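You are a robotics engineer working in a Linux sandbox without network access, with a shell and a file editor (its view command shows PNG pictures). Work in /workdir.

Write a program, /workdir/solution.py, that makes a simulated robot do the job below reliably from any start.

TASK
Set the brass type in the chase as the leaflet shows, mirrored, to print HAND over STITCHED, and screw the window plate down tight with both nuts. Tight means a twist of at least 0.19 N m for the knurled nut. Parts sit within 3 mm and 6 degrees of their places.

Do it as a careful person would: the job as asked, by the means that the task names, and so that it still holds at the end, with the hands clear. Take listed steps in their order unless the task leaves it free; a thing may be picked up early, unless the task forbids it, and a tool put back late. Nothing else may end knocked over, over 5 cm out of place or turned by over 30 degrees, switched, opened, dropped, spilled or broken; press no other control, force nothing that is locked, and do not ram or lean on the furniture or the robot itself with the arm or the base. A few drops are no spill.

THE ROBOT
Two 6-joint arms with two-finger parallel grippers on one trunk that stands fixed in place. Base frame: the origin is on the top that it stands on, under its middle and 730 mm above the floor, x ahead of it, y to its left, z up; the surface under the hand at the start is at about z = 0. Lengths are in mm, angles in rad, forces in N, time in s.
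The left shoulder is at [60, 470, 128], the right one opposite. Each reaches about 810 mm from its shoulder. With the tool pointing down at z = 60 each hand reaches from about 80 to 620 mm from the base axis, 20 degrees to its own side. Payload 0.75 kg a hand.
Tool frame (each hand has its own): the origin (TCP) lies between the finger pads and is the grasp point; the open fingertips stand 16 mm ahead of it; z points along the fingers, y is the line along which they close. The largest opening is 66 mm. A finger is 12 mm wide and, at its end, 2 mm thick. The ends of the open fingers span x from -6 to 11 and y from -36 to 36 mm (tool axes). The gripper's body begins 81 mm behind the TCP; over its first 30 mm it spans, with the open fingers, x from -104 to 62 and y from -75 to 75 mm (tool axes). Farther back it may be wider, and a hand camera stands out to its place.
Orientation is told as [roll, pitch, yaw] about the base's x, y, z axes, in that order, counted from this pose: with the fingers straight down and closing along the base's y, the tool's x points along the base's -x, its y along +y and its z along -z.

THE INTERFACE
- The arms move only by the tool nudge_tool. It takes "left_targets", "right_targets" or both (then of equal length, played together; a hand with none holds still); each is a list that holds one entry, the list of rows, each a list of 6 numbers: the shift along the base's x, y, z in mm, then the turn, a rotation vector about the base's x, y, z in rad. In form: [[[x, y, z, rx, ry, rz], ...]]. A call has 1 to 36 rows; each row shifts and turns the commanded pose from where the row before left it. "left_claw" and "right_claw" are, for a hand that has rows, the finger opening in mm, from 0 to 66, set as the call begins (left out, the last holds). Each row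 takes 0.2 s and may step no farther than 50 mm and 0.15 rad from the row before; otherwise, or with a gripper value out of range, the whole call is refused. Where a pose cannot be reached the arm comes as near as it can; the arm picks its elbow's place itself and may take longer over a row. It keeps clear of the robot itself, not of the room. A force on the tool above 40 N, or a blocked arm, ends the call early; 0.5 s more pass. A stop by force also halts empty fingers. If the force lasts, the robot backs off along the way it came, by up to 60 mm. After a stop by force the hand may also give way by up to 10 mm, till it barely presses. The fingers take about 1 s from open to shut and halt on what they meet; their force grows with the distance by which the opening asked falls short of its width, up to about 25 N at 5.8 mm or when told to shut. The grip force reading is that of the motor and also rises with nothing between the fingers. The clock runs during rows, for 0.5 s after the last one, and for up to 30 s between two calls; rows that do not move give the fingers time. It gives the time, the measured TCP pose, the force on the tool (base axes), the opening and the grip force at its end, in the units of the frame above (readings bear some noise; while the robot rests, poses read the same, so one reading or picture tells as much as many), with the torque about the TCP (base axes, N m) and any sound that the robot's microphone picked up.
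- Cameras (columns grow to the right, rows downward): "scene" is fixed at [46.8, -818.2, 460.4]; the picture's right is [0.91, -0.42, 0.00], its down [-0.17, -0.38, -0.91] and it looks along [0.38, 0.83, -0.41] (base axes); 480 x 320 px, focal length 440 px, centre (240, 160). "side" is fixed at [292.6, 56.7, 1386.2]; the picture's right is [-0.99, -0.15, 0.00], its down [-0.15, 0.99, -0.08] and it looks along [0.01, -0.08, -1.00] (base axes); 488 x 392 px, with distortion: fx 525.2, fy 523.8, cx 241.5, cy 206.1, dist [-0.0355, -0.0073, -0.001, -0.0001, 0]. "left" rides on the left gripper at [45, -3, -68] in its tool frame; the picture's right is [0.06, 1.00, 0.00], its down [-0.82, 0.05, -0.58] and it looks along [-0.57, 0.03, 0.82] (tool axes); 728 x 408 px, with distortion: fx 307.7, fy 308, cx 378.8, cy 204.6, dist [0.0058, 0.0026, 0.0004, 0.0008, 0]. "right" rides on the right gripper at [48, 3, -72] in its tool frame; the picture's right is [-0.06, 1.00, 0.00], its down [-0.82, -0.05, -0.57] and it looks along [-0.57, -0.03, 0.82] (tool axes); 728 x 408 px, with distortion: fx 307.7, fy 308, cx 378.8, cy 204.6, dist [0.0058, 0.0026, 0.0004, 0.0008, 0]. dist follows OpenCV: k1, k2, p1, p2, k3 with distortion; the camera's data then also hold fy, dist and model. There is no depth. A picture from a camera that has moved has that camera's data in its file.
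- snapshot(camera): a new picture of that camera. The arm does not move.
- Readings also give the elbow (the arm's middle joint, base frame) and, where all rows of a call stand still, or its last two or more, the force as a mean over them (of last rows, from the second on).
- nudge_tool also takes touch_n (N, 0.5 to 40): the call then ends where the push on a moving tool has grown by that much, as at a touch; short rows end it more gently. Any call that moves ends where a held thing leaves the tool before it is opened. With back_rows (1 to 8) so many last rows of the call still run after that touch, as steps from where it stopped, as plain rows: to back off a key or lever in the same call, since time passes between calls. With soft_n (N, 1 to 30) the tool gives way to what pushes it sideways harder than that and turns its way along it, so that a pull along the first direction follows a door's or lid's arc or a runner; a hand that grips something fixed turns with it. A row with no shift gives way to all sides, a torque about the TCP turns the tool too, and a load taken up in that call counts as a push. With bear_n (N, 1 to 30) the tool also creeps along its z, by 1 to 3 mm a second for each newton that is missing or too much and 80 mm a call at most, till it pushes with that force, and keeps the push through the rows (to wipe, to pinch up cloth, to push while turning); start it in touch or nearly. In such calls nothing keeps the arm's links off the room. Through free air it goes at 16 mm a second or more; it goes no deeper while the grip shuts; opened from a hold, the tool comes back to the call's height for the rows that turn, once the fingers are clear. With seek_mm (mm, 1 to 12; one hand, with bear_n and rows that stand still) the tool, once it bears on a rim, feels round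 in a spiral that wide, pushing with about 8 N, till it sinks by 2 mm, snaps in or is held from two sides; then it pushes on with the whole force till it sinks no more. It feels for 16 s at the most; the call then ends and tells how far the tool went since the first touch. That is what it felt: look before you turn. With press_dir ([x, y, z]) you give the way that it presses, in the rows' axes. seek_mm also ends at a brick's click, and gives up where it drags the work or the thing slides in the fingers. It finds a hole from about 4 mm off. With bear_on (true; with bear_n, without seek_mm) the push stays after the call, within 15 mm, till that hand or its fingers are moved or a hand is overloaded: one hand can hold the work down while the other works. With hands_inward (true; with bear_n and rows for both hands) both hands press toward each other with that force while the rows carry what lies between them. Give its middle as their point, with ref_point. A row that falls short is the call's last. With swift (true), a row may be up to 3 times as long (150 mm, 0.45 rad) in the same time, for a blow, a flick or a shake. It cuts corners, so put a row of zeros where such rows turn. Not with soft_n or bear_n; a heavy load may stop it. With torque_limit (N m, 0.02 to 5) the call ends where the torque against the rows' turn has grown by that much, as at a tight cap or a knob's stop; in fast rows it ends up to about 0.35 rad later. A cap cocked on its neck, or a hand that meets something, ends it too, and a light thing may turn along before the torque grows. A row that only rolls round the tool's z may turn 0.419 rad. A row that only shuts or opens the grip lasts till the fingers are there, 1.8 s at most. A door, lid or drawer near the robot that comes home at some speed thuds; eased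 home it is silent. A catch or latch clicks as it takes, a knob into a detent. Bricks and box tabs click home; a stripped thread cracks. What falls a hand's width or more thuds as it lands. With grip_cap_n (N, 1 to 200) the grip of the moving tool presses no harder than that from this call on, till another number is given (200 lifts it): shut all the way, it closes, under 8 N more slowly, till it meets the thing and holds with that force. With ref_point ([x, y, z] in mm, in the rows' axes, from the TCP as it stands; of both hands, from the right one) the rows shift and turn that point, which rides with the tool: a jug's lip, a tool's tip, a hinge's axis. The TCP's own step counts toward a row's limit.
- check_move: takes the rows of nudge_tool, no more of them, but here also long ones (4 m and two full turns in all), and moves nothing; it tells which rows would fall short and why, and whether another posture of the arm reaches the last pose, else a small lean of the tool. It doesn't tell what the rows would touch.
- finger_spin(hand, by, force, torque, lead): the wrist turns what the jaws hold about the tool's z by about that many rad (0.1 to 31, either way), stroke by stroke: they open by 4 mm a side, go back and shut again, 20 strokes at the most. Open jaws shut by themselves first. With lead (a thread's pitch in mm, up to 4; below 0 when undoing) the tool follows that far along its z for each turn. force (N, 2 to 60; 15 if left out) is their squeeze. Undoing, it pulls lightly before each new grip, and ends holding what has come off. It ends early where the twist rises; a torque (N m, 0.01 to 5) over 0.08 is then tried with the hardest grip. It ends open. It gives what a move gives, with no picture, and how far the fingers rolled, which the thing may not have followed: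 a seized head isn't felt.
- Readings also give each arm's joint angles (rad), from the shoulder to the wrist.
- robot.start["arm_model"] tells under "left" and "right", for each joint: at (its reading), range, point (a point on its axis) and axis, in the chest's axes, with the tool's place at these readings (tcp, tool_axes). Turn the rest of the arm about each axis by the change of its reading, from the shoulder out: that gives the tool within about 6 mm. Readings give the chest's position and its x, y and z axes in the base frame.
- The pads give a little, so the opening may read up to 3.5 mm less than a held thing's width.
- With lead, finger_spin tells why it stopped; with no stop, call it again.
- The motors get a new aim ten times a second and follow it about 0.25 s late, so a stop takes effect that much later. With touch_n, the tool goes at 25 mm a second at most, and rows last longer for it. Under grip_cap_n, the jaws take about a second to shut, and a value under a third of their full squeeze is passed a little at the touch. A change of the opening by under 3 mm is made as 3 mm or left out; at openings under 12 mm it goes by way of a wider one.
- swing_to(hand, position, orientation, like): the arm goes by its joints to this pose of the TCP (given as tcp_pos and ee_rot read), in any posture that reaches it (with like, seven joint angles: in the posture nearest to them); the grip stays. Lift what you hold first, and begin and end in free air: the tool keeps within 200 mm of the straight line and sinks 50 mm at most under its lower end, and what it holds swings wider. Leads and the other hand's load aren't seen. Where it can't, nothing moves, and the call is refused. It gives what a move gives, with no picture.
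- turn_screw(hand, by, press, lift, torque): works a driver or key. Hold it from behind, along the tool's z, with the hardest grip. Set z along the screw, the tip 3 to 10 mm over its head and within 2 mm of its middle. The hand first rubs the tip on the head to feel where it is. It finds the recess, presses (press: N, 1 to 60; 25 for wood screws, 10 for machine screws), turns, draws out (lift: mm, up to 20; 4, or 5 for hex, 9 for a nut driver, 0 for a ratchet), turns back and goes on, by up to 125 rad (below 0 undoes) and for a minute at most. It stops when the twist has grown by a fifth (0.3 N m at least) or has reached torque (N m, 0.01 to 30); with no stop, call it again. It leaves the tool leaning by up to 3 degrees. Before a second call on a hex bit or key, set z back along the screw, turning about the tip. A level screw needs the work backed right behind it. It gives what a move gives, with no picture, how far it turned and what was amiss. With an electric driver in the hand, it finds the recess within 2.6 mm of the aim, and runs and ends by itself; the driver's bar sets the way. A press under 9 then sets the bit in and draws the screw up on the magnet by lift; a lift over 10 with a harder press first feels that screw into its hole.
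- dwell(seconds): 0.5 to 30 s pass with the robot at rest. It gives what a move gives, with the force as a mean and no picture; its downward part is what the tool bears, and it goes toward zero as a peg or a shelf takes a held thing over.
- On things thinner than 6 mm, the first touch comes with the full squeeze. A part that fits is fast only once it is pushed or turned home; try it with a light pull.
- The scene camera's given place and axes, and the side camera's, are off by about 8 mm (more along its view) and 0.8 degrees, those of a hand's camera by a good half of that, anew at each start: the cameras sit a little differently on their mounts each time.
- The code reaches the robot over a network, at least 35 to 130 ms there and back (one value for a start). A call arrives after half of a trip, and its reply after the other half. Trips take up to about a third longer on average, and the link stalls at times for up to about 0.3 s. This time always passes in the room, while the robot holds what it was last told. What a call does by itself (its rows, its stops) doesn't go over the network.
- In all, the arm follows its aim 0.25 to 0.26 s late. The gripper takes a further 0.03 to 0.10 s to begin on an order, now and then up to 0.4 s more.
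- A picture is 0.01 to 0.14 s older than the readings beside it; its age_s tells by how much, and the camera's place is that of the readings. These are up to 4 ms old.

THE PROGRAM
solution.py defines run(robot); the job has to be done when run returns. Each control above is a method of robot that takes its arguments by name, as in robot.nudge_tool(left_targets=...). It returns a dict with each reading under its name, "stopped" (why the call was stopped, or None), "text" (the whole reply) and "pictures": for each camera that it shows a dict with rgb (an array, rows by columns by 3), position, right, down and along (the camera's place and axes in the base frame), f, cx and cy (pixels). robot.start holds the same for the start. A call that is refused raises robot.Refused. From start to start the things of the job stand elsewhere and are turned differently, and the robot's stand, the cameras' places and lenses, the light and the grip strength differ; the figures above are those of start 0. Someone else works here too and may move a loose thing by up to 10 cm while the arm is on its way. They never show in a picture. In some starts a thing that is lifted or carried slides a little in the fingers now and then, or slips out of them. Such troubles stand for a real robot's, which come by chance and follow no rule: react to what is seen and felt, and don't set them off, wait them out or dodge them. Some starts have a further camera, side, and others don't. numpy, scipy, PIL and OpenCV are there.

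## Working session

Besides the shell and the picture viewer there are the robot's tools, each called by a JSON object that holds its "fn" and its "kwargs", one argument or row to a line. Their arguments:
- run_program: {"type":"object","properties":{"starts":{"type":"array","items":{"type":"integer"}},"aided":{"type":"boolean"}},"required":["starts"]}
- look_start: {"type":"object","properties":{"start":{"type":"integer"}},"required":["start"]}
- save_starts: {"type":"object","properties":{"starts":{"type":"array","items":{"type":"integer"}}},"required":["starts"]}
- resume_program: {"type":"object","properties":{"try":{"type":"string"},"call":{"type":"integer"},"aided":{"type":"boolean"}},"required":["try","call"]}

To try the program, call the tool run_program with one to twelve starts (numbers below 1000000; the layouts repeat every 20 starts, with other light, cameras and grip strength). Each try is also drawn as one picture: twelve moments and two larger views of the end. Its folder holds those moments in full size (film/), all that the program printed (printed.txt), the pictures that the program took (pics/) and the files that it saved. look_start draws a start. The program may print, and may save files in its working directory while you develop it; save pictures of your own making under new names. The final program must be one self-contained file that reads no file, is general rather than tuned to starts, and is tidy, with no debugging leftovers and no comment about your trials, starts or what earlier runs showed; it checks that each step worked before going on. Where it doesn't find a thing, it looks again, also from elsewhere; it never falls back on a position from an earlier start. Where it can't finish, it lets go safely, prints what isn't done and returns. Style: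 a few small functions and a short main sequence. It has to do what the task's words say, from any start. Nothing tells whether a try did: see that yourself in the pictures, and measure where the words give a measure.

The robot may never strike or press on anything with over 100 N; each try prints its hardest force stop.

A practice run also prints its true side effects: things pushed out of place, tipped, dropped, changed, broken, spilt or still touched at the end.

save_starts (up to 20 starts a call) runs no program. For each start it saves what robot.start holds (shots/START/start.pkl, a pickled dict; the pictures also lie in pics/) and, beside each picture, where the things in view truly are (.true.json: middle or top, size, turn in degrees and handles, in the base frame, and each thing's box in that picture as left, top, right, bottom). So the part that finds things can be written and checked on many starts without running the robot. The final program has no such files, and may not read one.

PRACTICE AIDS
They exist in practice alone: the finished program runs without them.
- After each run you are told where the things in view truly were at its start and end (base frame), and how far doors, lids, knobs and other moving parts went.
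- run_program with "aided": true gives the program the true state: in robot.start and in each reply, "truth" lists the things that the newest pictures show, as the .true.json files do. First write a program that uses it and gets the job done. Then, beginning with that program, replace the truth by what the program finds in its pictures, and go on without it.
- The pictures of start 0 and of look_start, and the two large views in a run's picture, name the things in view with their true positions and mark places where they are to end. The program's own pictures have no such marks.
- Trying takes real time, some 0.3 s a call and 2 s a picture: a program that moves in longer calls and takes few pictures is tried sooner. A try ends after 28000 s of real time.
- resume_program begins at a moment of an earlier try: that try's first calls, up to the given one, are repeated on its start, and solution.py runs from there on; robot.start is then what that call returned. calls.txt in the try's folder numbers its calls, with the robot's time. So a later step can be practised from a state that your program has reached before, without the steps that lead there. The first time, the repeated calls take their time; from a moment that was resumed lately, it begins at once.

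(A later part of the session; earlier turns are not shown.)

```bash
cd /workdir && cat src/j_set.py src/k_clamp.py src/f_arm.py
```

```text
# ---------------------------------------------------------------- setting the parts

def watch_chase(bench, reach, others=()):
    """Bring the chase's pose and the hold up to date from one picture."""
    arm, shape = bench.arm, CHASES[bench.count]
    view = watch_held(arm, [(shape, bench.chase)] * (reach < 12)) if arm.held else arm.look()
    others = [(HELD[arm.held.thing.name], arm.held.thing.pose)] if arm.held else others
    for wider in (reach, max(reach, 12), 33)[:1 + 2 * (reach < 33)]:
        pose, share, count = locate(view, shape, bench.chase, wider, others)
        agrees = wider == 33 and norm(pose[:3, 3] - bench.chase[:3, 3]) < 5
        if share > (0.42 if agrees else 0.5) and count > 60:
            bench.chase = pose
            return view
    raise ChaseLost("the chase is not where it was")


def offset(bench, seat, pose):
    """How far a pose is from the seat: along and about the seat's axes."""
    return between(np.eye(4), inv(bench.chase @ seat) @ pose)


def over(bench, seat, x, y, z, tilt=0.0, dip=0.0, yaw=0.0):
    """The hand's pose with the held part this far from its seat, its far edge tilted down and its left end dipped."""
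    return bench.chase @ seat @ upright(x, y, z, yaw) @ turn([-tilt, -dip, 0]) @ bench.arm.held.hold


def approach(bench, seat, place):
    bench.arm.travel(over(bench, seat, *place))
    watch_chase(bench, 33)


def hover(bench, seat, place, within):
    """Bring the held part to a place just over its seat, by sight."""
    arm, blocked = bench.arm, 0
    for reach in (8, 2, 2, 2, 2):
        arm.go(over(bench, seat, *place), pace=12)
        arm.settle(over(bench, seat, *place), min(within), 2)
        blocked += offset(bench, seat, arm.pose @ inv(arm.held.hold))[2] > place[2] + 7
        if blocked == 2:
            raise Trouble("something lies in the way")
        watch_chase(bench, reach)
        if (abs(offset(bench, seat, arm.held.thing.pose)[:3] - place[:3]) < within).all():
            break


def set_block(bench, seat):
    """Lower the block with one edge of its foot first, sweep it into the corner of the slot, then stand it straight."""
    arm, name = bench.arm, PARTS[bench.count]
    approach(bench, seat, (-9, -3, 46, 0.12))
    arm.go(over(bench, seat, -9, -3, 34, 0.12), over(bench, seat, -8, -3, 18, 0.12), pace=12)
    for firm in (0, 1.5, 3):
        hover(bench, seat, (-5.5, -3, 10.5, 0.12), (2.5, 2, 4.5))
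        if not fit_to_set(name, arm.held.hold, 2.5):
            break
        arm.go(over(bench, seat, -5, -3, 3, 0.12), pace=4)
        steps = [(2 + firm, -3, 2.5, 0.12), (1 + firm, -3, 0, 0.12), (1 + firm, 3 + firm, -1, 0.12), (1 + firm, 0.5, -1.5)]
        for farther in (3, 4.5, 0):
            for step in steps:
                arm.push(over(bench, seat, *step), pace=3)
            watch_chase(bench, 2)
            off = offset(bench, seat, arm.held.thing.pose)
            if off[0] > -1.3 or off[2] > 2.6:
                break
            steps = [(farther + firm, 0, -0.5)]
        if (abs(off) < (2.5, 1.5, 2.6, .06, .1, .08)).all():
            let_go(arm, 23)
            return True
        arm.go(shift(z=12) @ arm.pose, pace=6)
    return False


def set_plate(bench, seat):
    """Hook the far window over its row, then rock the plate level so that the near row and the studs pass too."""
    arm, slant = bench.arm, (0.17, 0.015)
    approach(bench, seat, (0, 0, 45))
    for firm in (3, 5, 4):
        hover(bench, seat, (-2.5, 2.5, 24, *slant), (1.5, 1.5, 4))
        arm.go(over(bench, seat, -2.5, 2.5, 17.5, *slant), pace=4)
        steps = [(-2.5, 2.5, 13.5, *slant), (-2.5, -1 - firm, 11.5, *slant), (1 + firm, -firm, 10.5, *slant),
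                 (0, firm, 9.5, 0.17), (0, firm, 8.5, 0.06), (0, -firm, 7.5, 0.06), (0, -firm, 6), (0, firm, 5), (0, 0, 1)]
        for again in range(3):
            arm.push(*[over(bench, seat, *step) for step in steps], pace=3)
            watch_chase(bench, 2)
            z, _, dip = offset(bench, seat, arm.held.thing.pose)[2:5]
            tips = apply(inv(bench.chase) @ arm.pose, finger_points(arm.opening, [0]))[:, 2].min()
            if (z < 6 or z < 12 and tips < 1.5) and (again or abs(dip) < 0.055):  # it slides down the rest of the way
                let_go(arm, 66)
                return True
            low = z - np.clip(tips - 1, -1, 4)
            steps = [(firm * np.cos(a), firm * np.sin(a), low, 0, 0, 0.012 * np.sin(2.5 * a)) for a in np.arange(13)]
            steps.append((0, 0, low - 3))
        arm.go(shift(z=12) @ arm.pose, pace=6)
    return False


WOUND, UNWOUND = -2.9, 2.95  # the last joint at the ends of a stroke
ON_TIP, NEARLY_DOWN = 6.3, 2.1  # a nut's heights over its seat
WIDE = 37  # the opening round a nut


def across(bench, seat):
    """The nut's seat, turned so that a hand over it looks across the chase with most of a stroke before it."""
    seats = [seat @ turn(Z * side * PI / 2) for side in (-1, 1)]
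    return max(seats, key=lambda seat: wrap(bench.arm.winding(bench.chase @ seat) + 0.25))


def start_nut(bench, seat):
    """Press the nut lightly on its stud, and slide it about till the stud's tip takes it."""
    arm, aim = bench.arm, np.zeros(2)
    seat = across(bench, seat) @ turn(-Z * heading(arm.held.hold))
    approach(bench, seat, (0, 0, 45))
    hover(bench, seat, (0, 0, 11.5), (1.2, 1.2, 2.5))
    arm.go(over(bench, seat, 0, 0, 8), pace=2)
    for _ in range(6):
        arm.push(over(bench, seat, *aim, 5), pace=1.5)
        watch_chase(bench, 2)
        off = offset(bench, seat, arm.held.thing.pose)
        if norm(off[:2]) < 0.9 and off[2] < ON_TIP + 1.2:
            arm.relax()
            arm.grip(WIDE)
            arm.held, bench.strokes, bench.twists = None, 0, []
            return True
        aim = 0.6 * aim - off[:2] - 0.5 * unit(off[:2])
    arm.go(shift(z=12) @ arm.pose, pace=6)
    return False


def round_nut(bench, seat, height):
    """The hand's pose round the nut. For the hardest grip the nut lies deeper in the pads, or it would slip out."""
    return bench.chase @ seat @ shift(2.2 * (height < NEARLY_DOWN), 0, 14.9 + 0.35 * height)


def surround_nut(bench, seat, height):
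    """Bring the open fingers round the nut on its stud, clear of the plate; the nut's height over its seat."""
    arm = bench.arm
    roll_open(arm, arm.winding(bench.chase @ seat))
    for tries in range(10):
        view = watch_chase(bench, 8, [(MOUNTED[NUT], bench.chase @ seat @ shift(z=height))])
        pose, share, _ = max((fit(view, MOUNTED[NUT], bench.chase @ seat @ shift(z=z), [1, 1, 2, .02, .02, .0002],
                                  [(CHASES[bench.count], bench.chase)], (8, 4, 2, 2)) for z in (height, 1)),
                             key=lambda result: result[1])
        height = offset(bench, seat, pose)[2] if share > 0.6 else height
        hand = round_nut(bench, seat, height)
        off = abs(between(np.eye(4), inv(hand) @ arm.pose))
        if (off < (1.4 + 0.15 * tries, 2.5, 1.3 + 0.2 * max(height, 0), .035, .035, .2)).all():
            arm.relax(hand)
            return height
        if off[1] > 4.5 and off[2] > 4 + height or off[1] > 9:
            arm.go(arm.pose @ shift(z=max(0, 20 - off[2])), hand @ shift(z=20), pace=12)
        else:
            arm.go(hand, pace=8)
            arm.settle(hand, 1.3)
    raise Trouble("the fingers do not get round the nut")


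def roll_open(arm, angle):
    if arm.roll(angle - arm.winding(), torque_limit=0.12):
        raise Trouble("the open fingers have met something")


def grip_nut(bench, seat, height, force):
    bench.arm.take_up_sag(round_nut(bench, seat, height))
    bench.arm.grip(0, grip_cap_n=force)
    bench.strokes += 1
    if bench.arm.opening < 15:
        bench.on_stud = False
        bench.things.append(Thing(NUT, bench.chase @ seat))
        raise Trouble("the nut is not on its stud")


def tight(twists):
    """Whether the highest twists read are well over 0.19 N m, with up to 0.06 N m of them being the wrist's friction."""
    borne = sorted(twist for twist in twists if twist > 0.15)
    return len(borne) > 2 and np.mean(borne[-3:]) > max(0.255, 0.29 - 0.001 * len(borne))


def tighten(arm, twists):
    """One stroke in short steps, noting the twists, till the nut is tight or the fingers begin to slip on it."""
    step, peak = 0.06, 0
    while arm.winding() > WOUND + 0.3 and arm.opening > 21 and not tight(twists):
        arm.roll(-step)
        twists.append(arm.reply[arm.hand + "_moment"][2])
        step, peak = 0.3 if twists[-1] < 0.1 else 0.06, max(peak, twists[-1])
        if peak > max(0.2, twists[-1] + 0.09):
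            break
    arm.relax()


def screw_down(bench, seat):
    """Run the nut down with a light grip, stroke by stroke, and tighten it with the hardest; whether it is tight."""
    arm, seat, height = bench.arm, across(bench, seat), ON_TIP
    if norm(offset(bench, seat, arm.pose)[:3]) > 35:
        arm.travel(bench.chase @ seat @ shift(z=HOVER), WIDE)
        watch_chase(bench, 33)
    while not tight(bench.twists):
        height = surround_nut(bench, seat, height)
        if height < ON_TIP - 3 - 1.2 * bench.strokes:  # it takes the thread with one face only, else it slides down
            bench.things.append(turned_over(Thing(NUT, bench.chase @ seat @ shift(z=height), 1)))
            bench.on_stud = False
            break
        if bench.strokes > 25:
            raise Unfinished("the nut does not get tight")
        if height < NEARLY_DOWN:
            grip_nut(bench, seat, height, FULL)
            tighten(arm, bench.twists)
        else:
            roll_open(arm, UNWOUND)
            grip_nut(bench, seat, height, 8)
            arm.roll(WOUND - UNWOUND, torque_limit=0.1)
            height -= 0.9
        if arm.opening < 19:
            raise Trouble("the nut has slipped from the fingers")
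        arm.grip(WIDE, grip_cap_n=FULL)
    arm.go(arm.pose @ shift(z=18), arm.pose @ shift(z=HOVER), pace=14)
    return tight(bench.twists)


# ---------------------------------------------------------------- the arms

TRAVEL = 110  # the height at which the hands move about
FULL = 200  # the cap that leaves the grip its full force


class Arm:
    """One arm. Its poses are the hand's: level when the fingers point down, x away from the camera, z up."""

    USED = [0, 1, 3, 4, 5, 6]

    def __init__(self, robot, hand):
        self.robot, self.hand, self.side = robot, hand, 1 if hand == "left" else -1
        model = robot.start["arm_model"][hand]
        chest = frame(np.transpose(robot.start["chest axes"]), robot.start["chest position"])
        self.at, self.ranges = np.array(model["at"])[self.USED], np.array(model["range"])[self.USED]
        self.points = apply(chest, model["point"])[self.USED]
        self.axes = unit(np.array(model["axis"])[self.USED] @ chest[:3, :3].T)
        self.home = chest @ frame(rot(rotvec(np.transpose(model["tool_axes"]))), model["tcp"]) @ turn(Y * PI)
        self.read(robot.start)
        self.mount = self.given_mount = inv(self.pose) @ camera_pose(robot.start["pictures"][hand])
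        self.aim, self.plan, self.way, self.held = self.pose, self.joints, np.zeros(6), None

    def read(self, reply):
        self.reply, self.opening = reply, reply[self.hand + "_opening"]
        axes = Rotation.from_euler("xyz", reply[self.hand + "_ee_rot"]).as_matrix()
        self.pose = frame(axes, reply[self.hand + "_tcp_pos"])
        self.joints = self.solve(self.pose, np.array(reply[self.hand + "_joint angles"])[self.USED])

    def forward(self, joints):
        """The hand's pose at these joint angles, and its Jacobian."""
        pose, axes, points = np.eye(4), [], []
        for axis, point, angle in zip(self.axes, self.points, joints - self.at):
            axes.append(pose[:3, :3] @ axis)
            points.append(apply(pose, point))
            spin = rot(axis * angle)
            pose = pose @ frame(spin, point - spin @ point)
        pose = pose @ self.home
        return pose, np.c_[np.cross(axes, pose[:3, 3] - points), axes].T

    def solve(self, pose, near=None):
        """Joint angles for the pose: close to those given, or else with the elbow up and the wrist unwound."""
        if near is None:
            out = pose[:2, 3] + 200 * pose[:2, 2] - self.points[0, :2]
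            bearing, first = (np.arctan2(v[1], v[0]) for v in (out, self.home[:2, 3] - self.points[0, :2]))
            near = np.array([self.at[0] + (bearing - first) * self.axes[0, 2], 0.3, 1.2, 0, 1.6, 0])
            reached, jacobian = self.forward(near)
            near[5] = wrap(heading(pose) - heading(reached)) * np.sign(jacobian[5, 5])
        joints, weights = np.array(near, float), np.array([1, 1, 1, 200, 200, 200])
        for _ in range(30):
            reached, jacobian = self.forward(joints)
            error, jacobian = between(reached, pose) * weights, jacobian * weights[:, None]
            if norm(error) < 0.002:
                break
            step = np.linalg.solve(jacobian.T @ jacobian + (4 + 120 * min(norm(error), 40)) * np.eye(6), jacobian.T @ error)
            joints += step * min(1, 0.4 / abs(step).max())
        return joints

    def winding(self, pose=None):
        """The last joint's angle, now or at a pose, counted anticlockwise about the hand's z."""
        return (self.joints if pose is None else self.solve(pose))[5] * np.sign(self.axes[5] @ self.home[:3, 2])

    def strain(self, poses):
        """How awkward each pose is for the arm: 0 if it is easy, without end if it is near a joint's limit."""
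        upper, fore, hand = norm(np.diff([*self.points[[1, 2, 4]], self.home[:3, 3]], axis=0))
        wrist = poses[..., :3, 3] + hand * poses[..., :3, 2] - self.points[1]
        bend = np.arccos(np.clip((norm(wrist) ** 2 - upper ** 2 - fore ** 2) / (2 * upper * fore), -1, 1))
        slope = (np.arcsin(unit(wrist)[..., 2]) - bend / 2)[..., None]
        forearm = np.einsum("...i,...ij", unit(wrist * (1, 1, 0)) * np.cos(slope) + Z * np.sin(slope), poses[..., :3, :3])
        roll, pitch = abs(np.arctan2(forearm[..., 1], forearm[..., 0])), np.arccos(-forearm[..., 2])
        easy = (bend > 0.3) & (bend < 2.7) & (slope[..., 0] + bend > 0.27) & (pitch < 2.1) & (roll < 2.8)
        return np.where(easy, 0.6 * np.maximum(0.75 - bend, 0) + np.maximum(bend - 2.3, 0) + 0.02 * roll ** 2, np.inf)

    def reaches(self, *goals):
        """Whether the hand gets to these poses without meeting the robot; None while the other arm is in the way."""
        if min(norm(apply(goals[-1], [0 * Z, 150 * Z])[:, :2] - post).min() for post in (self.points[1, :2], 0)) > 260:
            return True
        poses = [self.aim, *[self.forward(joints)[0] for joints in self.route(self.joints, goals[0], 45)][3::4], *goals]
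        rows = [between(a, b).tolist() for a, b in zip(poses, poses[1:])]
        text = self.robot.check_move(**{self.hand + "_targets": [rows]})["text"]
        short = text.split("(")[0].replace(",", " ").split()
        return None if "other arm" in text else all(str(len(rows) - k) not in short for k in range(len(goals)))

    def lag(self, joints, way):
        """How far friction and weight leave each joint behind its aim when it moves that way."""
        reach = abs(self.forward(joints)[1][2, 1])
        return np.where(way > 0, [4, 0, 3, 3, 4, 4], [-3, -0.095 * reach, -17, -3, -5, -4]) / 1000

    def route(self, joints, goal, pace):
        """Joint angles along a straight line to the goal, the wrist turning the way that it has room for."""
        start, end = self.forward(joints)[0], self.solve(goal)
        count = int(max(norm(goal[:3, 3] - start[:3, 3]) / pace, abs(end - joints)[3:].max() / 0.14)) + 1
        for share in np.arange(1, count + 1) / count:
            blend = joints + share * (end - joints)
            place = start[:3, 3] + share * (goal[:3, 3] - start[:3, 3])
            yield self.solve(frame(self.forward(blend)[0][:3, :3], place), blend)

    def push(self, *goals, pace=10, opening=None):
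        """Go on from the last goal, whether or not something has held the hand back."""
        lag, aims = self.solve(self.aim, self.plan) - self.plan, []
        for goal in goals:
            for joints in list(self.route(self.plan, goal, pace)):
                step = joints - self.plan
                way = np.where(abs(step) > 0.001, np.sign(step), self.way)
                fresh = (way != self.way) | (abs(step) > 0.02)
                lag = np.where(fresh, self.lag(joints, way), lag)
                if not aims and (fresh & (abs(step) < 0.02))[1:3].any():
                    aims.append(self.forward(self.plan + lag)[0])
                aims.append(self.forward(joints + lag)[0])
                self.plan, self.way = joints, way
        self.send(aims, opening)

    def go(self, *goals, pace=45, opening=None):
        """Move through free air from where the hand is."""
        if norm(between(self.aim, self.pose)[3:]) > 0.35:
            self.swing(self.rest(self.joints), self.joints)
        self.plan = self.joints
        self.push(*goals, pace=pace, opening=opening)

    def travel(self, goal, opening=None):
        """Go over the top of everything, and make the aim known again if the arm has fallen short."""
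        high = [shift(z=TRAVEL - pose[2, 3]) @ pose for pose in (self.pose, goal) if pose[2, 3] < TRAVEL - 15]
        self.go(*(high if norm(goal[:2, 3] - self.pose[:2, 3]) > 20 else []), goal, goal, opening=opening)
        if norm(between(self.pose, goal) * [1, 1, 1, 200, 200, 200]) > 20:
            self.swing(goal)

    def pressed(self):
        """Whether the hand feels more than its joints' friction."""
        force = self.reply[self.hand + "_wrist_force"]
        return force[2] > 10 or norm(force) > 22

    def settle(self, goal, within=1.0, tries=4):
        for _ in range(tries):
            if self.pressed() or norm(between(self.pose, goal) * [1, 1, 0.6, 40, 40, 70]) < within:
                break
            self.go(goal)

    def take_up_sag(self, goal):
        """Shift the aim by what the resting hand has drifted from the goal."""
        sag = goal[:3, 3] - self.pose[:3, 3]
        if norm(sag) > 2:
            self.send([shift(*sag) @ self.aim] * 2)

    def rest(self, joints, lowering=0.5):
        """The aim that leaves the joints at these angles, with no urge to creep."""
        return self.forward(joints + lowering * self.lag(joints, 1) + (1 - lowering) * self.lag(joints, -1))[0]

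    def relax(self, goal=None, lowering=0.5, opening=None):
        """Aim at where the hand is, or at a goal close by, so that it presses on nothing."""
        self.plan, self.way = self.joints if goal is None else self.solve(goal, self.joints), np.zeros(6)
        self.send([self.rest(self.plan, lowering)] * (1 if opening is None else 2), opening)

    def send(self, aims, opening=None, **options):
        rows = []
        for aim in aims:
            step = between(self.aim, aim)
            count = int(max(norm(step[:3]) / 49, norm(step[3:]) / 0.148)) + 1
            rows += [(step / count).tolist()] * count
            self.aim = aim
        claw = {} if opening is None else {self.hand + "_claw": min(opening, 66)}
        for first in range(0, len(rows), 36):
            self.read(self.robot.nudge_tool(**{self.hand + "_targets": [rows[first:first + 36]]}, **claw, **options))
            if self.reply["stopped"]:
                self.aim = self.pose
                raise Trouble(self.reply["stopped"])
        if "out of reach" in self.reply["text"]:
            self.swing(self.rest(self.joints), self.joints)

    def grip(self, opening, **options):
        self.send([self.aim] * 2, opening, **options)

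    def roll(self, angle, pace=0.41, **options):
        """Turn the last joint alone; why it was stopped, if it was."""
        count = int(abs(angle) / pace) + 1
        rows = [[0, 0, 0, *(self.aim[:3, 2] * angle / count).tolist()]] * count
        self.read(self.robot.nudge_tool(**{self.hand + "_targets": [rows]}, **options))
        self.aim, stopped = self.aim @ turn(Z * angle), self.reply["stopped"]
        if stopped:
            self.aim = self.pose
            self.swing(self.rest(self.joints), self.joints)
        return stopped or ""

    def swing(self, goal, near=None):
        """Go by the joints, which also makes the aim known again."""
        angles, joints = Rotation.from_matrix(goal[:3, :3]).as_euler("xyz").tolist(), self.solve(goal, near)
        like = np.insert(joints, 2, 0).tolist()
        self.read(self.robot.swing_to(hand=self.hand, position=goal[:3, 3].tolist(), orientation=angles, like=like))
        self.plan, self.way, self.aim = joints, np.zeros(6), goal

    def view(self, picture):
        return View(picture, camera_pose(picture) @ inv(self.given_mount), self.mount)

    def look(self):
        return self.view(self.robot.snapshot(camera=self.hand)["pictures"][self.hand]).hide_fingers(self.opening)

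    def park(self):
        self.swing(upright(230, 380 * self.side, 250, 0))

    def calibrate(self):
        """Find where the camera truly sits, from the start's picture and from the parking place."""
        first = find_mount(self.view(self.robot.start["pictures"][self.hand]), self.opening)
        self.park()
        second = find_mount(self.view(self.robot.snapshot(camera=self.hand)["pictures"][self.hand]), self.opening)
        self.mount = max(first, second, key=lambda result: result[1])[0]
```

{"fn": "run_program", "kwargs": {
  "starts": [0,1,3,4,6,8,9,10,12,15,16,18],
  "aided": true
}}

```text
start 0: the program ran to its end; ended at 1477 s after 1112 calls; force stops 0; side effects: none; picture: runs/046_start0/film.png
truly, at the start (base frame, mm): type chase middle [337.0, -60.0, 29.0], turned -91.0 degrees; letter a block middle [290.0, 284.0, 27.0], turned 79.0 degrees; letter c block middle [426.0, 287.0, 27.0], turned 152.0 degrees; letter d block middle [344.0, 149.0, 27.0], turned 27.0 degrees; letter d block middle [458.0, -35.0, 27.0], turned 97.0 degrees; letter e block middle [338.0, 267.0, 27.0], turned 74.0 degrees; letter h block middle [454.0, 221.0, 27.0], turned 38.0 degrees; letter h block middle [459.0, 134.0, 27.0], turned -179.0 degrees; letter i block middle [400.0, 153.0, 27.0], turned 56.0 degrees; letter n block middle [457.0, -105.0, 27.0], turned 82.0 degrees; letter s block middle [291.0, -241.0, 27.0], turned 60.0 degrees; letter t block middle [382.0, -406.0, 27.0], turned 31.0 degrees; letter t block middle [384.0, -344.0, 27.0], turned -80.0 degrees; blank spacing block middle [421.0, -116.0, 25.0], turned -124.0 degrees; blank spacing block middle [451.0, -243.0, 25.0], turned -134.0 degrees; lozenge block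 middle [427.0, -363.0, 27.0], turned -58.0 degrees
truly, at the end (base frame, mm): type chase middle [345.0, -74.0, 29.0], turned -90.0 degrees; letter a block middle [362.0, -82.0, 37.0], turned -90.0 degrees; letter c block middle [328.0, -47.0, 37.0], turned -100.0 degrees; letter d block middle [362.0, -52.0, 37.0], turned -90.0 degrees; letter d block middle [418.0, -78.0, 27.0], turned -119.0 degrees; letter e block middle [338.0, 267.0, 27.0], turned 74.0 degrees; letter h block middle [454.0, 221.0, 27.0], turned 38.0 degrees; letter h block middle [362.0, -97.0, 37.0], turned 90.0 degrees; letter i block middle [327.0, -127.0, 37.0], turned 90.0 degrees; letter n block middle [362.0, -67.0, 37.0], turned -90.0 degrees; letter s block middle [327.0, -96.0, 37.0], turned 90.0 degrees; letter t block middle [327.0, -112.0, 37.0], turned 90.0 degrees; letter t block middle [328.0, -79.0, 39.0], turned -108.0 degrees; blank spacing block middle [363.0, -127.0, 35.0], turned 90.0 degrees; blank spacing block middle [362.0, -21.0, 35.0], turned -90.0 degrees; lozenge block middle [362.0, -37.0, 37.0], turned -90.0 degrees
END DEV TIME CAP 12
RESULT count 12 drops 6
END t=1477 calls 786 views 320 real 2309 cpu 200 mem 362

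start 1: the program ran to its end; ended at 1480 s after 1171 calls; force stops 2, the hardest at 42 N; side effects: none; picture: runs/046_start1/film.png
truly, at the start (base frame, mm): type chase middle [300.0, -4.0, 29.0], turned -90.0 degrees; letter a block middle [414.0, 265.0, 27.0], turned 107.0 degrees; letter c block middle [242.0, 284.0, 27.0], turned -156.0 degrees; letter d block middle [374.0, -6.0, 27.0], turned 148.0 degrees; letter d block middle [258.0, 191.0, 27.0], turned 98.0 degrees; letter e block middle [413.0, 301.0, 27.0], turned 127.0 degrees; letter h block middle [294.0, 218.0, 27.0], turned 82.0 degrees; letter h block middle [376.0, -46.0, 27.0], turned -68.0 degrees; letter i block middle [294.0, 151.0, 27.0], turned 131.0 degrees; letter n block middle [422.0, -223.0, 27.0], turned -173.0 degrees; letter s block middle [428.0, -170.0, 27.0], turned -23.0 degrees; letter t block middle [293.0, -275.0, 27.0], turned -15.0 degrees; letter t block middle [365.0, -310.0, 27.0], turned -113.0 degrees; blank spacing block middle [350.0, -214.0, 25.0], turned 33.0 degrees; blank spacing block middle [372.0, -168.0, 25.0], turned 114.0 degrees; lozenge block middle [378.0, -269.0, 27.0], turned 139.0 degrees
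truly, at the end (base frame, mm): type chase middle [297.0, -40.0, 29.0], turned -88.0 degrees; letter a block middle [315.0, -47.0, 37.0], turned -88.0 degrees; letter c block middle [242.0, 284.0, 27.0], turned -156.0 degrees; letter d block middle [314.0, -17.0, 37.0], turned -88.0 degrees; letter d block middle [258.0, 191.0, 27.0], turned 98.0 degrees; letter e block middle [413.0, 301.0, 27.0], turned 127.0 degrees; letter h block middle [294.0, 218.0, 27.0], turned 82.0 degrees; letter h block middle [315.0, -62.0, 37.0], turned 92.0 degrees; letter i block middle [349.0, -159.0, 26.0], turned 157.0 degrees; letter n block middle [314.0, -32.0, 37.0], turned -88.0 degrees; letter s block middle [280.0, -94.0, 37.0], turned -88.0 degrees; letter t block middle [280.0, -79.0, 37.0], turned -88.0 degrees; letter t block middle [386.0, -83.0, 27.0], turned 60.0 degrees; blank spacing block middle [316.0, -92.0, 35.0], turned -88.0 degrees; blank spacing block middle [313.0, 13.0, 35.0], turned -88.0 degrees; lozenge block middle [315.0, -77.0, 37.0], turned 92.0 degrees
END DEV TIME CAP 10
RESULT count 10 drops 4
END t=1480 calls 821 views 344 real 2306 cpu 217 mem 356

start 3: the program ran to its end; ended at 1546 s after 1146 calls; force stops 0; side effects: none; picture: runs/046_start3/film.png
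truly, at the start (base frame, mm): type chase middle [302.0, -2.0, 29.0], turned -90.0 degrees; letter a block middle [299.0, 296.0, 27.0], turned 116.0 degrees; letter c block middle [242.0, 278.0, 27.0], turned -12.0 degrees; letter d block middle [426.0, 1.0, 27.0], turned -55.0 degrees; letter d block middle [387.0, 212.0, 27.0], turned -133.0 degrees; letter e block middle [366.0, 253.0, 27.0], turned -3.0 degrees; letter h block middle [386.0, 319.0, 27.0], turned -171.0 degrees; letter h block middle [428.0, 80.0, 27.0], turned -45.0 degrees; letter i block middle [433.0, 123.0, 27.0], turned -24.0 degrees; letter n block middle [412.0, -208.0, 27.0], turned -90.0 degrees; letter s block middle [244.0, -184.0, 27.0], turned -154.0 degrees; letter t block middle [284.0, -278.0, 27.0], turned 159.0 degrees; letter t block middle [432.0, -313.0, 27.0], turned 18.0 degrees; blank spacing block middle [376.0, -15.0, 25.0], turned 118.0 degrees; blank spacing block middle [425.0, -124.0, 25.0], turned 63.0 degrees; lozenge block middle [383.0, -305.0, 27.0], turned -128.0 degrees
truly, at the end (base frame, mm): type chase middle [302.0, -4.0, 29.0], turned -91.0 degrees; letter a block middle [320.0, -12.0, 37.0], turned -90.0 degrees; letter c block middle [242.0, 278.0, 27.0], turned -12.0 degrees; letter d block middle [321.0, 17.0, 37.0], turned -90.0 degrees; letter d block middle [387.0, 212.0, 27.0], turned -133.0 degrees; letter e block middle [366.0, 253.0, 27.0], turned -3.0 degrees; letter h block middle [386.0, 319.0, 27.0], turned -171.0 degrees; letter h block middle [320.0, -27.0, 37.0], turned -90.0 degrees; letter i block middle [283.0, -7.0, 40.0], turned -76.0 degrees; letter n block middle [320.0, 3.0, 37.0], turned -90.0 degrees; letter s block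 middle [284.0, -53.0, 37.0], turned -91.0 degrees; letter t block middle [295.0, -78.0, 43.0], turned -84.0 degrees; letter t block middle [383.0, -64.0, 27.0], turned -116.0 degrees; blank spacing block middle [321.0, 48.0, 35.0], turned -91.0 degrees; blank spacing block middle [320.0, -57.0, 35.0], turned -91.0 degrees; lozenge block middle [320.0, -42.0, 37.0], turned 90.0 degrees
END DEV TIME CAP 9
RESULT count 9 drops 4
END t=1546 calls 803 views 335 real 2323 cpu 233 mem 321

start 4: the program ran to its end; ended at 684 s after 615 calls; force stops 0; side effects: none; picture: runs/046_start4/film.png
truly, at the start (base frame, mm): type chase middle [250.0, 46.0, 29.0], turned -90.0 degrees; letter a block middle [254.0, 375.0, 27.0], turned -90.0 degrees; letter c block middle [310.0, 282.0, 27.0], turned -136.0 degrees; letter d block middle [365.0, 225.0, 27.0], turned -54.0 degrees; letter d block middle [321.0, 139.0, 27.0], turned -101.0 degrees; letter h block middle [366.0, 277.0, 27.0], turned 24.0 degrees; letter h block middle [187.0, 259.0, 27.0], turned 123.0 degrees; letter i block middle [339.0, 76.0, 27.0], turned -172.0 degrees; letter n block middle [330.0, -146.0, 27.0], turned 17.0 degrees; letter s block middle [314.0, -33.0, 27.0], turned 74.0 degrees; letter t block middle [384.0, -213.0, 27.0], turned -138.0 degrees; letter t block middle [363.0, -296.0, 27.0], turned -47.0 degrees; blank spacing block middle [378.0, -7.0, 25.0], turned 22.0 degrees; blank spacing block middle [210.0, -112.0, 25.0], turned 71.0 degrees; lozenge block middle [282.0, -274.0, 27.0], turned 1.0 degrees; lozenge block middle [226.0, -177.0, 27.0], turned -23.0 degrees
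truly, at the end (base frame, mm): type chase middle [253.0, 42.0, 29.0], turned -90.0 degrees; letter a block middle [271.0, 34.0, 37.0], turned -90.0 degrees; letter c block middle [310.0, 282.0, 27.0], turned -136.0 degrees; letter d block middle [340.0, 140.0, 27.0], turned -57.0 degrees; letter d block middle [272.0, 65.0, 37.0], turned -91.0 degrees; letter h block middle [271.0, 19.0, 37.0], turned -90.0 degrees; letter h block middle [187.0, 259.0, 27.0], turned 123.0 degrees; letter i block middle [339.0, 76.0, 27.0], turned -172.0 degrees; letter n block middle [271.0, 49.0, 37.0], turned 90.0 degrees; letter s block middle [314.0, -33.0, 27.0], turned 74.0 degrees; letter t block middle [384.0, -213.0, 27.0], turned -138.0 degrees; letter t block middle [363.0, -296.0, 27.0], turned -47.0 degrees; blank spacing block middle [271.0, -11.0, 35.0], turned -90.0 degrees; blank spacing block middle [210.0, -112.0, 25.0], turned 71.0 degrees; lozenge block middle [282.0, -274.0, 27.0], turned 1.0 degrees; lozenge block middle [271.0, 4.0, 37.0], turned -90.0 degrees
END the N block could not be put in 4
RESULT count 4 drops 3
END t=684 calls 414 views 175 real 1119 cpu 121 mem 326

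start 6: the program ran to its end; ended at 1456 s after 1164 calls; force stops 0; side effects: none; picture: runs/046_start6/film.png
truly, at the start (base frame, mm): type chase middle [250.0, 46.0, 29.0], turned -90.0 degrees; letter a block middle [302.0, 390.0, 27.0], turned -23.0 degrees; letter c block middle [219.0, 291.0, 27.0], turned 129.0 degrees; letter d block middle [326.0, 190.0, 27.0], turned 12.0 degrees; letter d block middle [353.0, 79.0, 27.0], turned 91.0 degrees; letter e block middle [208.0, 332.0, 27.0], turned -62.0 degrees; letter h block middle [345.0, 286.0, 27.0], turned 69.0 degrees; letter h block middle [376.0, 35.0, 27.0], turned 135.0 degrees; letter i block middle [259.0, 212.0, 27.0], turned 44.0 degrees; letter n block middle [372.0, -159.0, 27.0], turned 109.0 degrees; letter s block middle [377.0, 115.0, 27.0], turned 135.0 degrees; letter t block middle [357.0, -231.0, 27.0], turned -123.0 degrees; letter t block middle [347.0, -316.0, 12.0], turned -86.0 degrees; blank spacing block middle [377.0, -2.0, 25.0], turned -10.0 degrees; blank spacing block middle [330.0, 118.0, 25.0], turned -133.0 degrees; lozenge block middle [268.0, -182.0, 27.0], turned 63.0 degrees
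truly, at the end (base frame, mm): type chase middle [251.0, 44.0, 29.0], turned -90.0 degrees; letter a block middle [269.0, 36.0, 37.0], turned -90.0 degrees; letter c block middle [219.0, 291.0, 27.0], turned 129.0 degrees; letter d block middle [269.0, 66.0, 37.0], turned -90.0 degrees; letter d block middle [318.0, 174.0, 27.0], turned 29.0 degrees; letter e block middle [208.0, 332.0, 27.0], turned -62.0 degrees; letter h block middle [269.0, 21.0, 37.0], turned 90.0 degrees; letter h block middle [376.0, 35.0, 27.0], turned 135.0 degrees; letter i block middle [233.0, 22.0, 37.0], turned -92.0 degrees; letter n block middle [269.0, 51.0, 37.0], turned -90.0 degrees; letter s block middle [233.0, -9.0, 37.0], turned -90.0 degrees; letter t block middle [334.0, 79.0, 27.0], turned -149.0 degrees; letter t block middle [233.0, 6.0, 37.0], turned -90.0 degrees; blank spacing block middle [268.0, -9.0, 35.0], turned -90.0 degrees; blank spacing block middle [269.0, 96.0, 35.0], turned -90.0 degrees; lozenge block middle [269.0, 6.0, 37.0], turned -90.0 degrees
END DEV TIME CAP 11
RESULT count 11 drops 9
END t=1456 calls 794 views 311 real 2323 cpu 222 mem 329

start 8: the program ran to its end; ended at 1280 s after 1031 calls; force stops 0; side effects: none; picture: runs/046_start8/film.png
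truly, at the start (base frame, mm): type chase middle [243.0, 41.0, 29.0], turned -87.0 degrees; letter a block middle [234.0, 376.0, 27.0], turned -169.0 degrees; letter c block middle [317.0, 304.0, 27.0], turned -95.0 degrees; letter d block middle [345.0, 84.0, 27.0], turned 81.0 degrees; letter d block middle [375.0, 8.0, 27.0], turned 107.0 degrees; letter e block middle [303.0, 345.0, 27.0], turned -157.0 degrees; letter h block middle [226.0, 298.0, 27.0], turned 40.0 degrees; letter h block middle [317.0, 245.0, 27.0], turned -45.0 degrees; letter i block middle [339.0, -89.0, 27.0], turned 174.0 degrees; letter n block middle [368.0, -135.0, 27.0], turned 109.0 degrees; letter s block middle [364.0, -32.0, 27.0], turned 47.0 degrees; letter t block middle [384.0, -200.0, 27.0], turned 5.0 degrees; letter t block middle [377.0, -264.0, 27.0], turned -156.0 degrees; blank spacing block middle [309.0, -18.0, 25.0], turned -96.0 degrees; blank spacing block middle [199.0, -102.0, 25.0], turned 101.0 degrees; lozenge block middle [226.0, -223.0, 27.0], turned -87.0 degrees
truly, at the end (base frame, mm): type chase middle [245.0, 39.0, 29.0], turned -87.0 degrees; letter a block middle [263.0, 31.0, 37.0], turned -87.0 degrees; letter c block middle [317.0, 304.0, 27.0], turned -95.0 degrees; letter d block middle [262.0, 61.0, 37.0], turned -87.0 degrees; letter d block middle [326.0, 26.0, 27.0], turned 55.0 degrees; letter e block middle [303.0, 345.0, 27.0], turned -157.0 degrees; letter h block middle [226.0, 298.0, 27.0], turned 40.0 degrees; letter h block middle [264.0, 16.0, 37.0], turned -87.0 degrees; letter i block middle [339.0, -89.0, 27.0], turned 174.0 degrees; letter n block middle [263.0, 46.0, 37.0], turned 93.0 degrees; letter s block middle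 [230.0, 25.0, 36.0], turned 2.0 degrees; letter t block middle [384.0, -200.0, 27.0], turned 5.0 degrees; letter t block middle [377.0, -264.0, 27.0], turned -156.0 degrees; blank spacing block middle [260.0, 92.0, 35.0], turned 93.0 degrees; blank spacing block middle [265.0, -13.0, 35.0], turned -87.0 degrees; lozenge block middle [261.0, 76.0, 37.0], turned -88.0 degrees
END the S block was not found within reach 8
RESULT count 8 drops 6
END t=1280 calls 647 views 300 real 1947 cpu 220 mem 344

start 9: the program ran to its end; ended at 1051 s after 839 calls; force stops 0; side effects: none; picture: runs/046_start9/film.png
truly, at the start (base frame, mm): type chase middle [250.0, 46.0, 29.0], turned -90.0 degrees; letter a block middle [326.0, 298.0, 27.0], turned 27.0 degrees; letter c block middle [348.0, 364.0, 27.0], turned -117.0 degrees; letter d block middle [351.0, 98.0, 27.0], turned 53.0 degrees; letter d block middle [313.0, 115.0, 27.0], turned -77.0 degrees; letter e block middle [282.0, 284.0, 27.0], turned -10.0 degrees; letter h block middle [252.0, 280.0, 27.0], turned -10.0 degrees; letter h block middle [350.0, 207.0, 27.0], turned 49.0 degrees; letter i block middle [376.0, 30.0, 27.0], turned -154.0 degrees; letter n block middle [233.0, -98.0, 27.0], turned -54.0 degrees; letter s block middle [185.0, -99.0, 27.0], turned 126.0 degrees; letter t block middle [381.0, -182.0, 27.0], turned 21.0 degrees; letter t block middle [223.0, -207.0, 27.0], turned -69.0 degrees; blank spacing block middle [339.0, -74.0, 25.0], turned 3.0 degrees; blank spacing block middle [187.0, -163.0, 25.0], turned -11.0 degrees; lozenge block middle [284.0, -303.0, 27.0], turned 114.0 degrees
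truly, at the end (base frame, mm): type chase middle [250.0, 45.0, 29.0], turned -90.0 degrees; letter a block middle [268.0, 37.0, 37.0], turned -90.0 degrees; letter c block middle [348.0, 364.0, 27.0], turned -117.0 degrees; letter d block middle [268.0, 67.0, 37.0], turned -90.0 degrees; letter d block middle [313.0, 115.0, 27.0], turned -77.0 degrees; letter e block middle [282.0, 284.0, 27.0], turned -10.0 degrees; letter h block middle [252.0, 280.0, 27.0], turned -10.0 degrees; letter h block middle [268.0, 22.0, 37.0], turned 90.0 degrees; letter i block middle [376.0, 30.0, 27.0], turned -154.0 degrees; letter n block middle [268.0, 52.0, 37.0], turned 90.0 degrees; letter s block middle [232.0, -8.0, 37.0], turned -90.0 degrees; letter t block middle [343.0, 20.0, 27.0], turned -58.0 degrees; letter t block middle [232.0, 7.0, 37.0], turned -90.0 degrees; blank spacing block middle [268.0, -8.0, 35.0], turned -90.0 degrees; blank spacing block middle [268.0, 98.0, 35.0], turned -90.0 degrees; lozenge block middle [268.0, 82.0, 37.0], turned -90.0 degrees
END the T block could not be put in 9
RESULT count 9 drops 3
END t=1051 calls 558 views 224 real 1634 cpu 158 mem 334

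start 10: the program ran to its end; ended at 1447 s after 1164 calls; force stops 0; side effects: none; picture: runs/046_start10/film.png
truly, at the start (base frame, mm): type chase middle [250.0, 46.0, 29.0], turned -90.0 degrees; letter a block middle [240.0, 358.0, 27.0], turned -169.0 degrees; letter c block middle [313.0, 367.0, 27.0], turned 92.0 degrees; letter d block middle [349.0, 122.0, 27.0], turned 71.0 degrees; letter d block middle [355.0, -77.0, 27.0], turned 103.0 degrees; letter e block middle [326.0, 281.0, 27.0], turned 11.0 degrees; letter h block middle [365.0, 296.0, 27.0], turned -42.0 degrees; letter h block middle [347.0, 215.0, 27.0], turned 157.0 degrees; letter i block middle [316.0, 84.0, 27.0], turned 128.0 degrees; letter n block middle [231.0, -104.0, 27.0], turned -81.0 degrees; letter s block middle [378.0, -118.0, 27.0], turned 103.0 degrees; letter t block middle [361.0, -279.0, 27.0], turned 14.0 degrees; letter t block middle [341.0, -235.0, 27.0], turned -62.0 degrees; blank spacing block middle [310.0, -91.0, 25.0], turned -164.0 degrees; blank spacing block middle [361.0, -24.0, 25.0], turned -150.0 degrees; lozenge block middle [377.0, -189.0, 27.0], turned 54.0 degrees
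truly, at the end (base frame, mm): type chase middle [250.0, 44.0, 29.0], turned -90.0 degrees; letter a block middle [268.0, 36.0, 37.0], turned -90.0 degrees; letter c block middle [313.0, 367.0, 27.0], turned 92.0 degrees; letter d block middle [268.0, 66.0, 37.0], turned -90.0 degrees; letter d block middle [341.0, 160.0, 27.0], turned 111.0 degrees; letter e block middle [326.0, 281.0, 27.0], turned 11.0 degrees; letter h block middle [365.0, 296.0, 27.0], turned -42.0 degrees; letter h block middle [269.0, 21.0, 37.0], turned 90.0 degrees; letter i block middle [317.0, 83.0, 27.0], turned 129.0 degrees; letter n block middle [268.0, 51.0, 37.0], turned 90.0 degrees; letter s block middle [233.0, -9.0, 37.0], turned -90.0 degrees; letter t block middle [361.0, -279.0, 27.0], turned 14.0 degrees; letter t block middle [232.0, 16.0, 35.0], turned 165.0 degrees; blank spacing block middle [268.0, 96.0, 35.0], turned 90.0 degrees; blank spacing block middle [268.0, -9.0, 35.0], turned 90.0 degrees; lozenge block middle [269.0, 6.0, 37.0], turned -90.0 degrees
END DEV TIME CAP 9
RESULT count 9 drops 7
END t=1447 calls 760 views 331 real 2306 cpu 244 mem 319

start 12: the program ran to its end; ended at 1457 s after 1204 calls; force stops 0; side effects: none; picture: runs/046_start12/film.png
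truly, at the start (base frame, mm): type chase middle [303.0, 10.0, 29.0], turned 92.0 degrees; letter a block middle [212.0, 353.0, 27.0], turned -29.0 degrees; letter c block middle [282.0, 392.0, 27.0], turned 107.0 degrees; letter d block middle [185.0, 238.0, 27.0], turned 44.0 degrees; letter d block middle [251.0, 212.0, 27.0], turned 72.0 degrees; letter e block middle [358.0, 358.0, 27.0], turned -20.0 degrees; letter h block middle [370.0, 320.0, 27.0], turned -163.0 degrees; letter h block middle [215.0, 93.0, 27.0], turned 113.0 degrees; letter i block middle [331.0, 185.0, 27.0], turned -11.0 degrees; letter n block middle [379.0, 135.0, 27.0], turned 19.0 degrees; letter s block middle [383.0, -45.0, 27.0], turned -15.0 degrees; letter t block middle [243.0, -251.0, 27.0], turned -126.0 degrees; letter t block middle [287.0, -233.0, 27.0], turned -93.0 degrees; blank spacing block middle [238.0, 15.0, 25.0], turned -173.0 degrees; blank spacing block middle [223.0, -53.0, 25.0], turned -55.0 degrees; lozenge block middle [235.0, -338.0, 7.0], turned 80.0 degrees
truly, at the end (base frame, mm): type chase middle [304.0, 12.0, 29.0], turned 92.0 degrees; letter a block middle [286.0, 20.0, 37.0], turned 92.0 degrees; letter c block middle [282.0, 392.0, 27.0], turned 107.0 degrees; letter d block middle [228.0, 8.0, 27.0], turned -122.0 degrees; letter d block middle [287.0, -10.0, 37.0], turned 92.0 degrees; letter e block middle [358.0, 358.0, 27.0], turned -20.0 degrees; letter h block middle [370.0, 320.0, 27.0], turned -163.0 degrees; letter h block middle [285.0, 34.0, 37.0], turned 92.0 degrees; letter i block middle [321.0, 36.0, 37.0], turned 92.0 degrees; letter n block middle [286.0, 5.0, 37.0], turned -88.0 degrees; letter s block middle [320.0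, 66.0, 37.0], turned 92.0 degrees; letter t block middle [321.0, 51.0, 37.0], turned 92.0 degrees; letter t block middle [330.0, 4.0, 38.0], turned 79.0 degrees; blank spacing block middle [284.0, 64.0, 35.0], turned -88.0 degrees; blank spacing block middle [288.0, -41.0, 35.0], turned 93.0 degrees; lozenge block middle [287.0, -25.0, 37.0], turned -88.0 degrees
END DEV TIME CAP 10
RESULT count 10 drops 9
END t=1457 calls 768 views 313 real 2307 cpu 243 mem 346

start 15: the program ran to its end; ended at 1321 s after 1065 calls; force stops 1, the hardest at 44 N; side effects: none; picture: runs/046_start15/film.png
truly, at the start (base frame, mm): type chase middle [335.0, 6.0, 29.0], turned 91.0 degrees; letter a block middle [405.0, 261.0, 27.0], turned -91.0 degrees; letter c block middle [350.0, 247.0, 27.0], turned 64.0 degrees; letter d block middle [382.0, 169.0, 27.0], turned 94.0 degrees; letter d block middle [418.0, 141.0, 27.0], turned -9.0 degrees; letter e block middle [272.0, 384.0, 7.0], turned 156.0 degrees; letter h block middle [478.0, 227.0, 27.0], turned 120.0 degrees; letter h block middle [482.0, 93.0, 27.0], turned -149.0 degrees; letter i block middle [430.0, 40.0, 27.0], turned 22.0 degrees; letter n block middle [413.0, -24.0, 27.0], turned -20.0 degrees; letter s block middle [444.0, -219.0, 27.0], turned -108.0 degrees; letter t block middle [314.0, -238.0, 27.0], turned 151.0 degrees; letter t block middle [441.0, -261.0, 27.0], turned 9.0 degrees; blank spacing block middle [430.0, -161.0, 25.0], turned 76.0 degrees; blank spacing block middle [468.0, -24.0, 25.0], turned -151.0 degrees; lozenge block middle [426.0, -313.0, 27.0], turned 130.0 degrees
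truly, at the end (base frame, mm): type chase middle [335.0, 8.0, 29.0], turned 91.0 degrees; letter a block middle [317.0, 16.0, 37.0], turned 91.0 degrees; letter c block middle [350.0, 247.0, 27.0], turned 64.0 degrees; letter d block middle [318.0, -14.0, 37.0], turned 91.0 degrees; letter d block middle [418.0, 141.0, 27.0], turned -9.0 degrees; letter e block middle [421.0, 85.0, 27.0], turned 122.0 degrees; letter h block middle [478.0, 227.0, 27.0], turned 120.0 degrees; letter h block middle [317.0, 31.0, 37.0], turned 91.0 degrees; letter i block middle [353.0, 31.0, 37.0], turned 91.0 degrees; letter n block middle [317.0, 1.0, 37.0], turned 91.0 degrees; letter s block middle [353.0, 61.0, 37.0], turned 91.0 degrees; letter t block middle [356.0, -11.0, 38.0], turned 72.0 degrees; letter t block middle [352.0, 46.0, 37.0], turned 91.0 degrees; blank spacing block middle [316.0, 60.0, 35.0], turned 91.0 degrees; blank spacing block middle [318.0, -44.0, 35.0], turned 91.0 degrees; lozenge block middle [318.0, -29.0, 37.0], turned -89.0 degrees
END the T block was not found within reach 11
RESULT count 11 drops 5
END t=1321 calls 700 views 328 real 2107 cpu 235 mem 344

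start 16: the program ran to its end; ended at 780 s after 613 calls; force stops 0; side effects: none; picture: runs/046_start16/film.png
truly, at the start (base frame, mm): type chase middle [425.0, 28.0, 29.0], turned -106.0 degrees; letter a block middle [413.0, 364.0, 27.0], turned 27.0 degrees; letter c block middle [483.0, 296.0, 27.0], turned -76.0 degrees; letter d block middle [316.0, 158.0, 27.0], turned 68.0 degrees; letter d block middle [356.0, 203.0, 27.0], turned -83.0 degrees; letter e block middle [452.0, 378.0, 27.0], turned -31.0 degrees; letter h block middle [394.0, 317.0, 27.0], turned -135.0 degrees; letter h block middle [296.0, 251.0, 27.0], turned -162.0 degrees; letter i block middle [315.0, 25.0, 27.0], turned -119.0 degrees; letter n block middle [382.0, -165.0, 27.0], turned 35.0 degrees; letter s block middle [469.0, -128.0, 27.0], turned -46.0 degrees; letter t block middle [387.0, -246.0, 27.0], turned -52.0 degrees; letter t block middle [373.0, -291.0, 27.0], turned -58.0 degrees; blank spacing block middle [425.0, -127.0, 25.0], turned 23.0 degrees; blank spacing block middle [325.0, -164.0, 25.0], turned -90.0 degrees; lozenge block middle [430.0, -252.0, 27.0], turned -128.0 degrees
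truly, at the end (base frame, mm): type chase middle [429.0, 22.0, 29.0], turned -108.0 degrees; letter a block middle [443.0, 9.0, 37.0], turned -108.0 degrees; letter c block middle [483.0, 296.0, 27.0], turned -76.0 degrees; letter d block middle [356.0, 77.0, 27.0], turned 2.0 degrees; letter d block middle [452.0, 37.0, 37.0], turned -108.0 degrees; letter e block middle [452.0, 378.0, 27.0], turned -31.0 degrees; letter h block middle [394.0, 317.0, 27.0], turned -135.0 degrees; letter h block middle [438.0, -5.0, 37.0], turned 72.0 degrees; letter i block middle [315.0, 25.0, 27.0], turned -119.0 degrees; letter n block middle [447.0, 23.0, 37.0], turned 72.0 degrees; letter s block middle [396.0, -17.0, 39.0], turned -113.0 degrees; letter t block middle [387.0, -246.0, 27.0], turned -52.0 degrees; letter t block middle [373.0, -291.0, 27.0], turned -58.0 degrees; blank spacing block middle [429.0, -34.0, 35.0], turned -108.0 degrees; blank spacing block middle [462.0, 66.0, 35.0], turned 72.0 degrees; lozenge block middle [434.0, -20.0, 37.0], turned 72.0 degrees
END the S block was not found within reach 8
RESULT count 8 drops 2
END t=780 calls 417 views 196 real 1237 cpu 127 mem 351

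start 18: the program ran to its end; ended at 1094 s after 973 calls; force stops 0; side effects: none; picture: runs/046_start18/film.png
truly, at the start (base frame, mm): type chase middle [250.0, 38.0, 29.0], turned -92.0 degrees; letter a block middle [365.0, 292.0, 27.0], turned 164.0 degrees; letter c block middle [238.0, 397.0, 12.0], turned -83.0 degrees; letter d block middle [329.0, -52.0, 27.0], turned 85.0 degrees; letter d block middle [389.0, 218.0, 27.0], turned 47.0 degrees; letter e block middle [326.0, 360.0, 27.0], turned 86.0 degrees; letter h block middle [259.0, 296.0, 27.0], turned -154.0 degrees; letter h block middle [338.0, 170.0, 27.0], turned 8.0 degrees; letter i block middle [330.0, 206.0, 27.0], turned -36.0 degrees; letter n block middle [322.0, 53.0, 27.0], turned 8.0 degrees; letter s block middle [215.0, -171.0, 27.0], turned -161.0 degrees; letter t block middle [227.0, -240.0, 27.0], turned -125.0 degrees; letter t block middle [297.0, -291.0, 27.0], turned 155.0 degrees; blank spacing block middle [365.0, 65.0, 25.0], turned 15.0 degrees; blank spacing block middle [315.0, -112.0, 25.0], turned -7.0 degrees; lozenge block middle [212.0, -308.0, 27.0], turned 66.0 degrees
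truly, at the end (base frame, mm): type chase middle [250.0, 36.0, 29.0], turned -92.0 degrees; letter c block middle [231.0, 82.0, 37.0], turned -26.0 degrees; letter d block middle [270.0, 57.0, 37.0], turned -92.0 degrees; letter d block middle [389.0, 218.0, 27.0], turned 47.0 degrees; letter e block middle [326.0, 360.0, 27.0], turned 86.0 degrees; letter h block middle [259.0, 296.0, 27.0], turned -154.0 degrees; letter h block middle [268.0, 12.0, 37.0], turned 88.0 degrees; letter i block middle [232.0, 14.0, 37.0], turned -92.0 degrees; letter n block middle [269.0, 42.0, 37.0], turned -92.0 degrees; letter s block middle [230.0, -16.0, 37.0], turned -92.0 degrees; letter t block middle [231.0, -1.0, 37.0], turned -92.0 degrees; letter t block middle [232.0, 28.0, 37.0], turned -92.0 degrees; blank spacing block middle [266.0, -18.0, 35.0], turned 88.0 degrees; blank spacing block middle [270.0, 88.0, 35.0], turned 88.0 degrees; lozenge block middle [270.0, 72.0, 37.0], turned -92.0 degrees; lozenge block middle [267.0, -3.0, 37.0], turned -92.0 degrees
END the C block was not found within reach 12
RESULT count 12 drops 6
END t=1094 calls 582 views 273 real 1786 cpu 201 mem 337
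```

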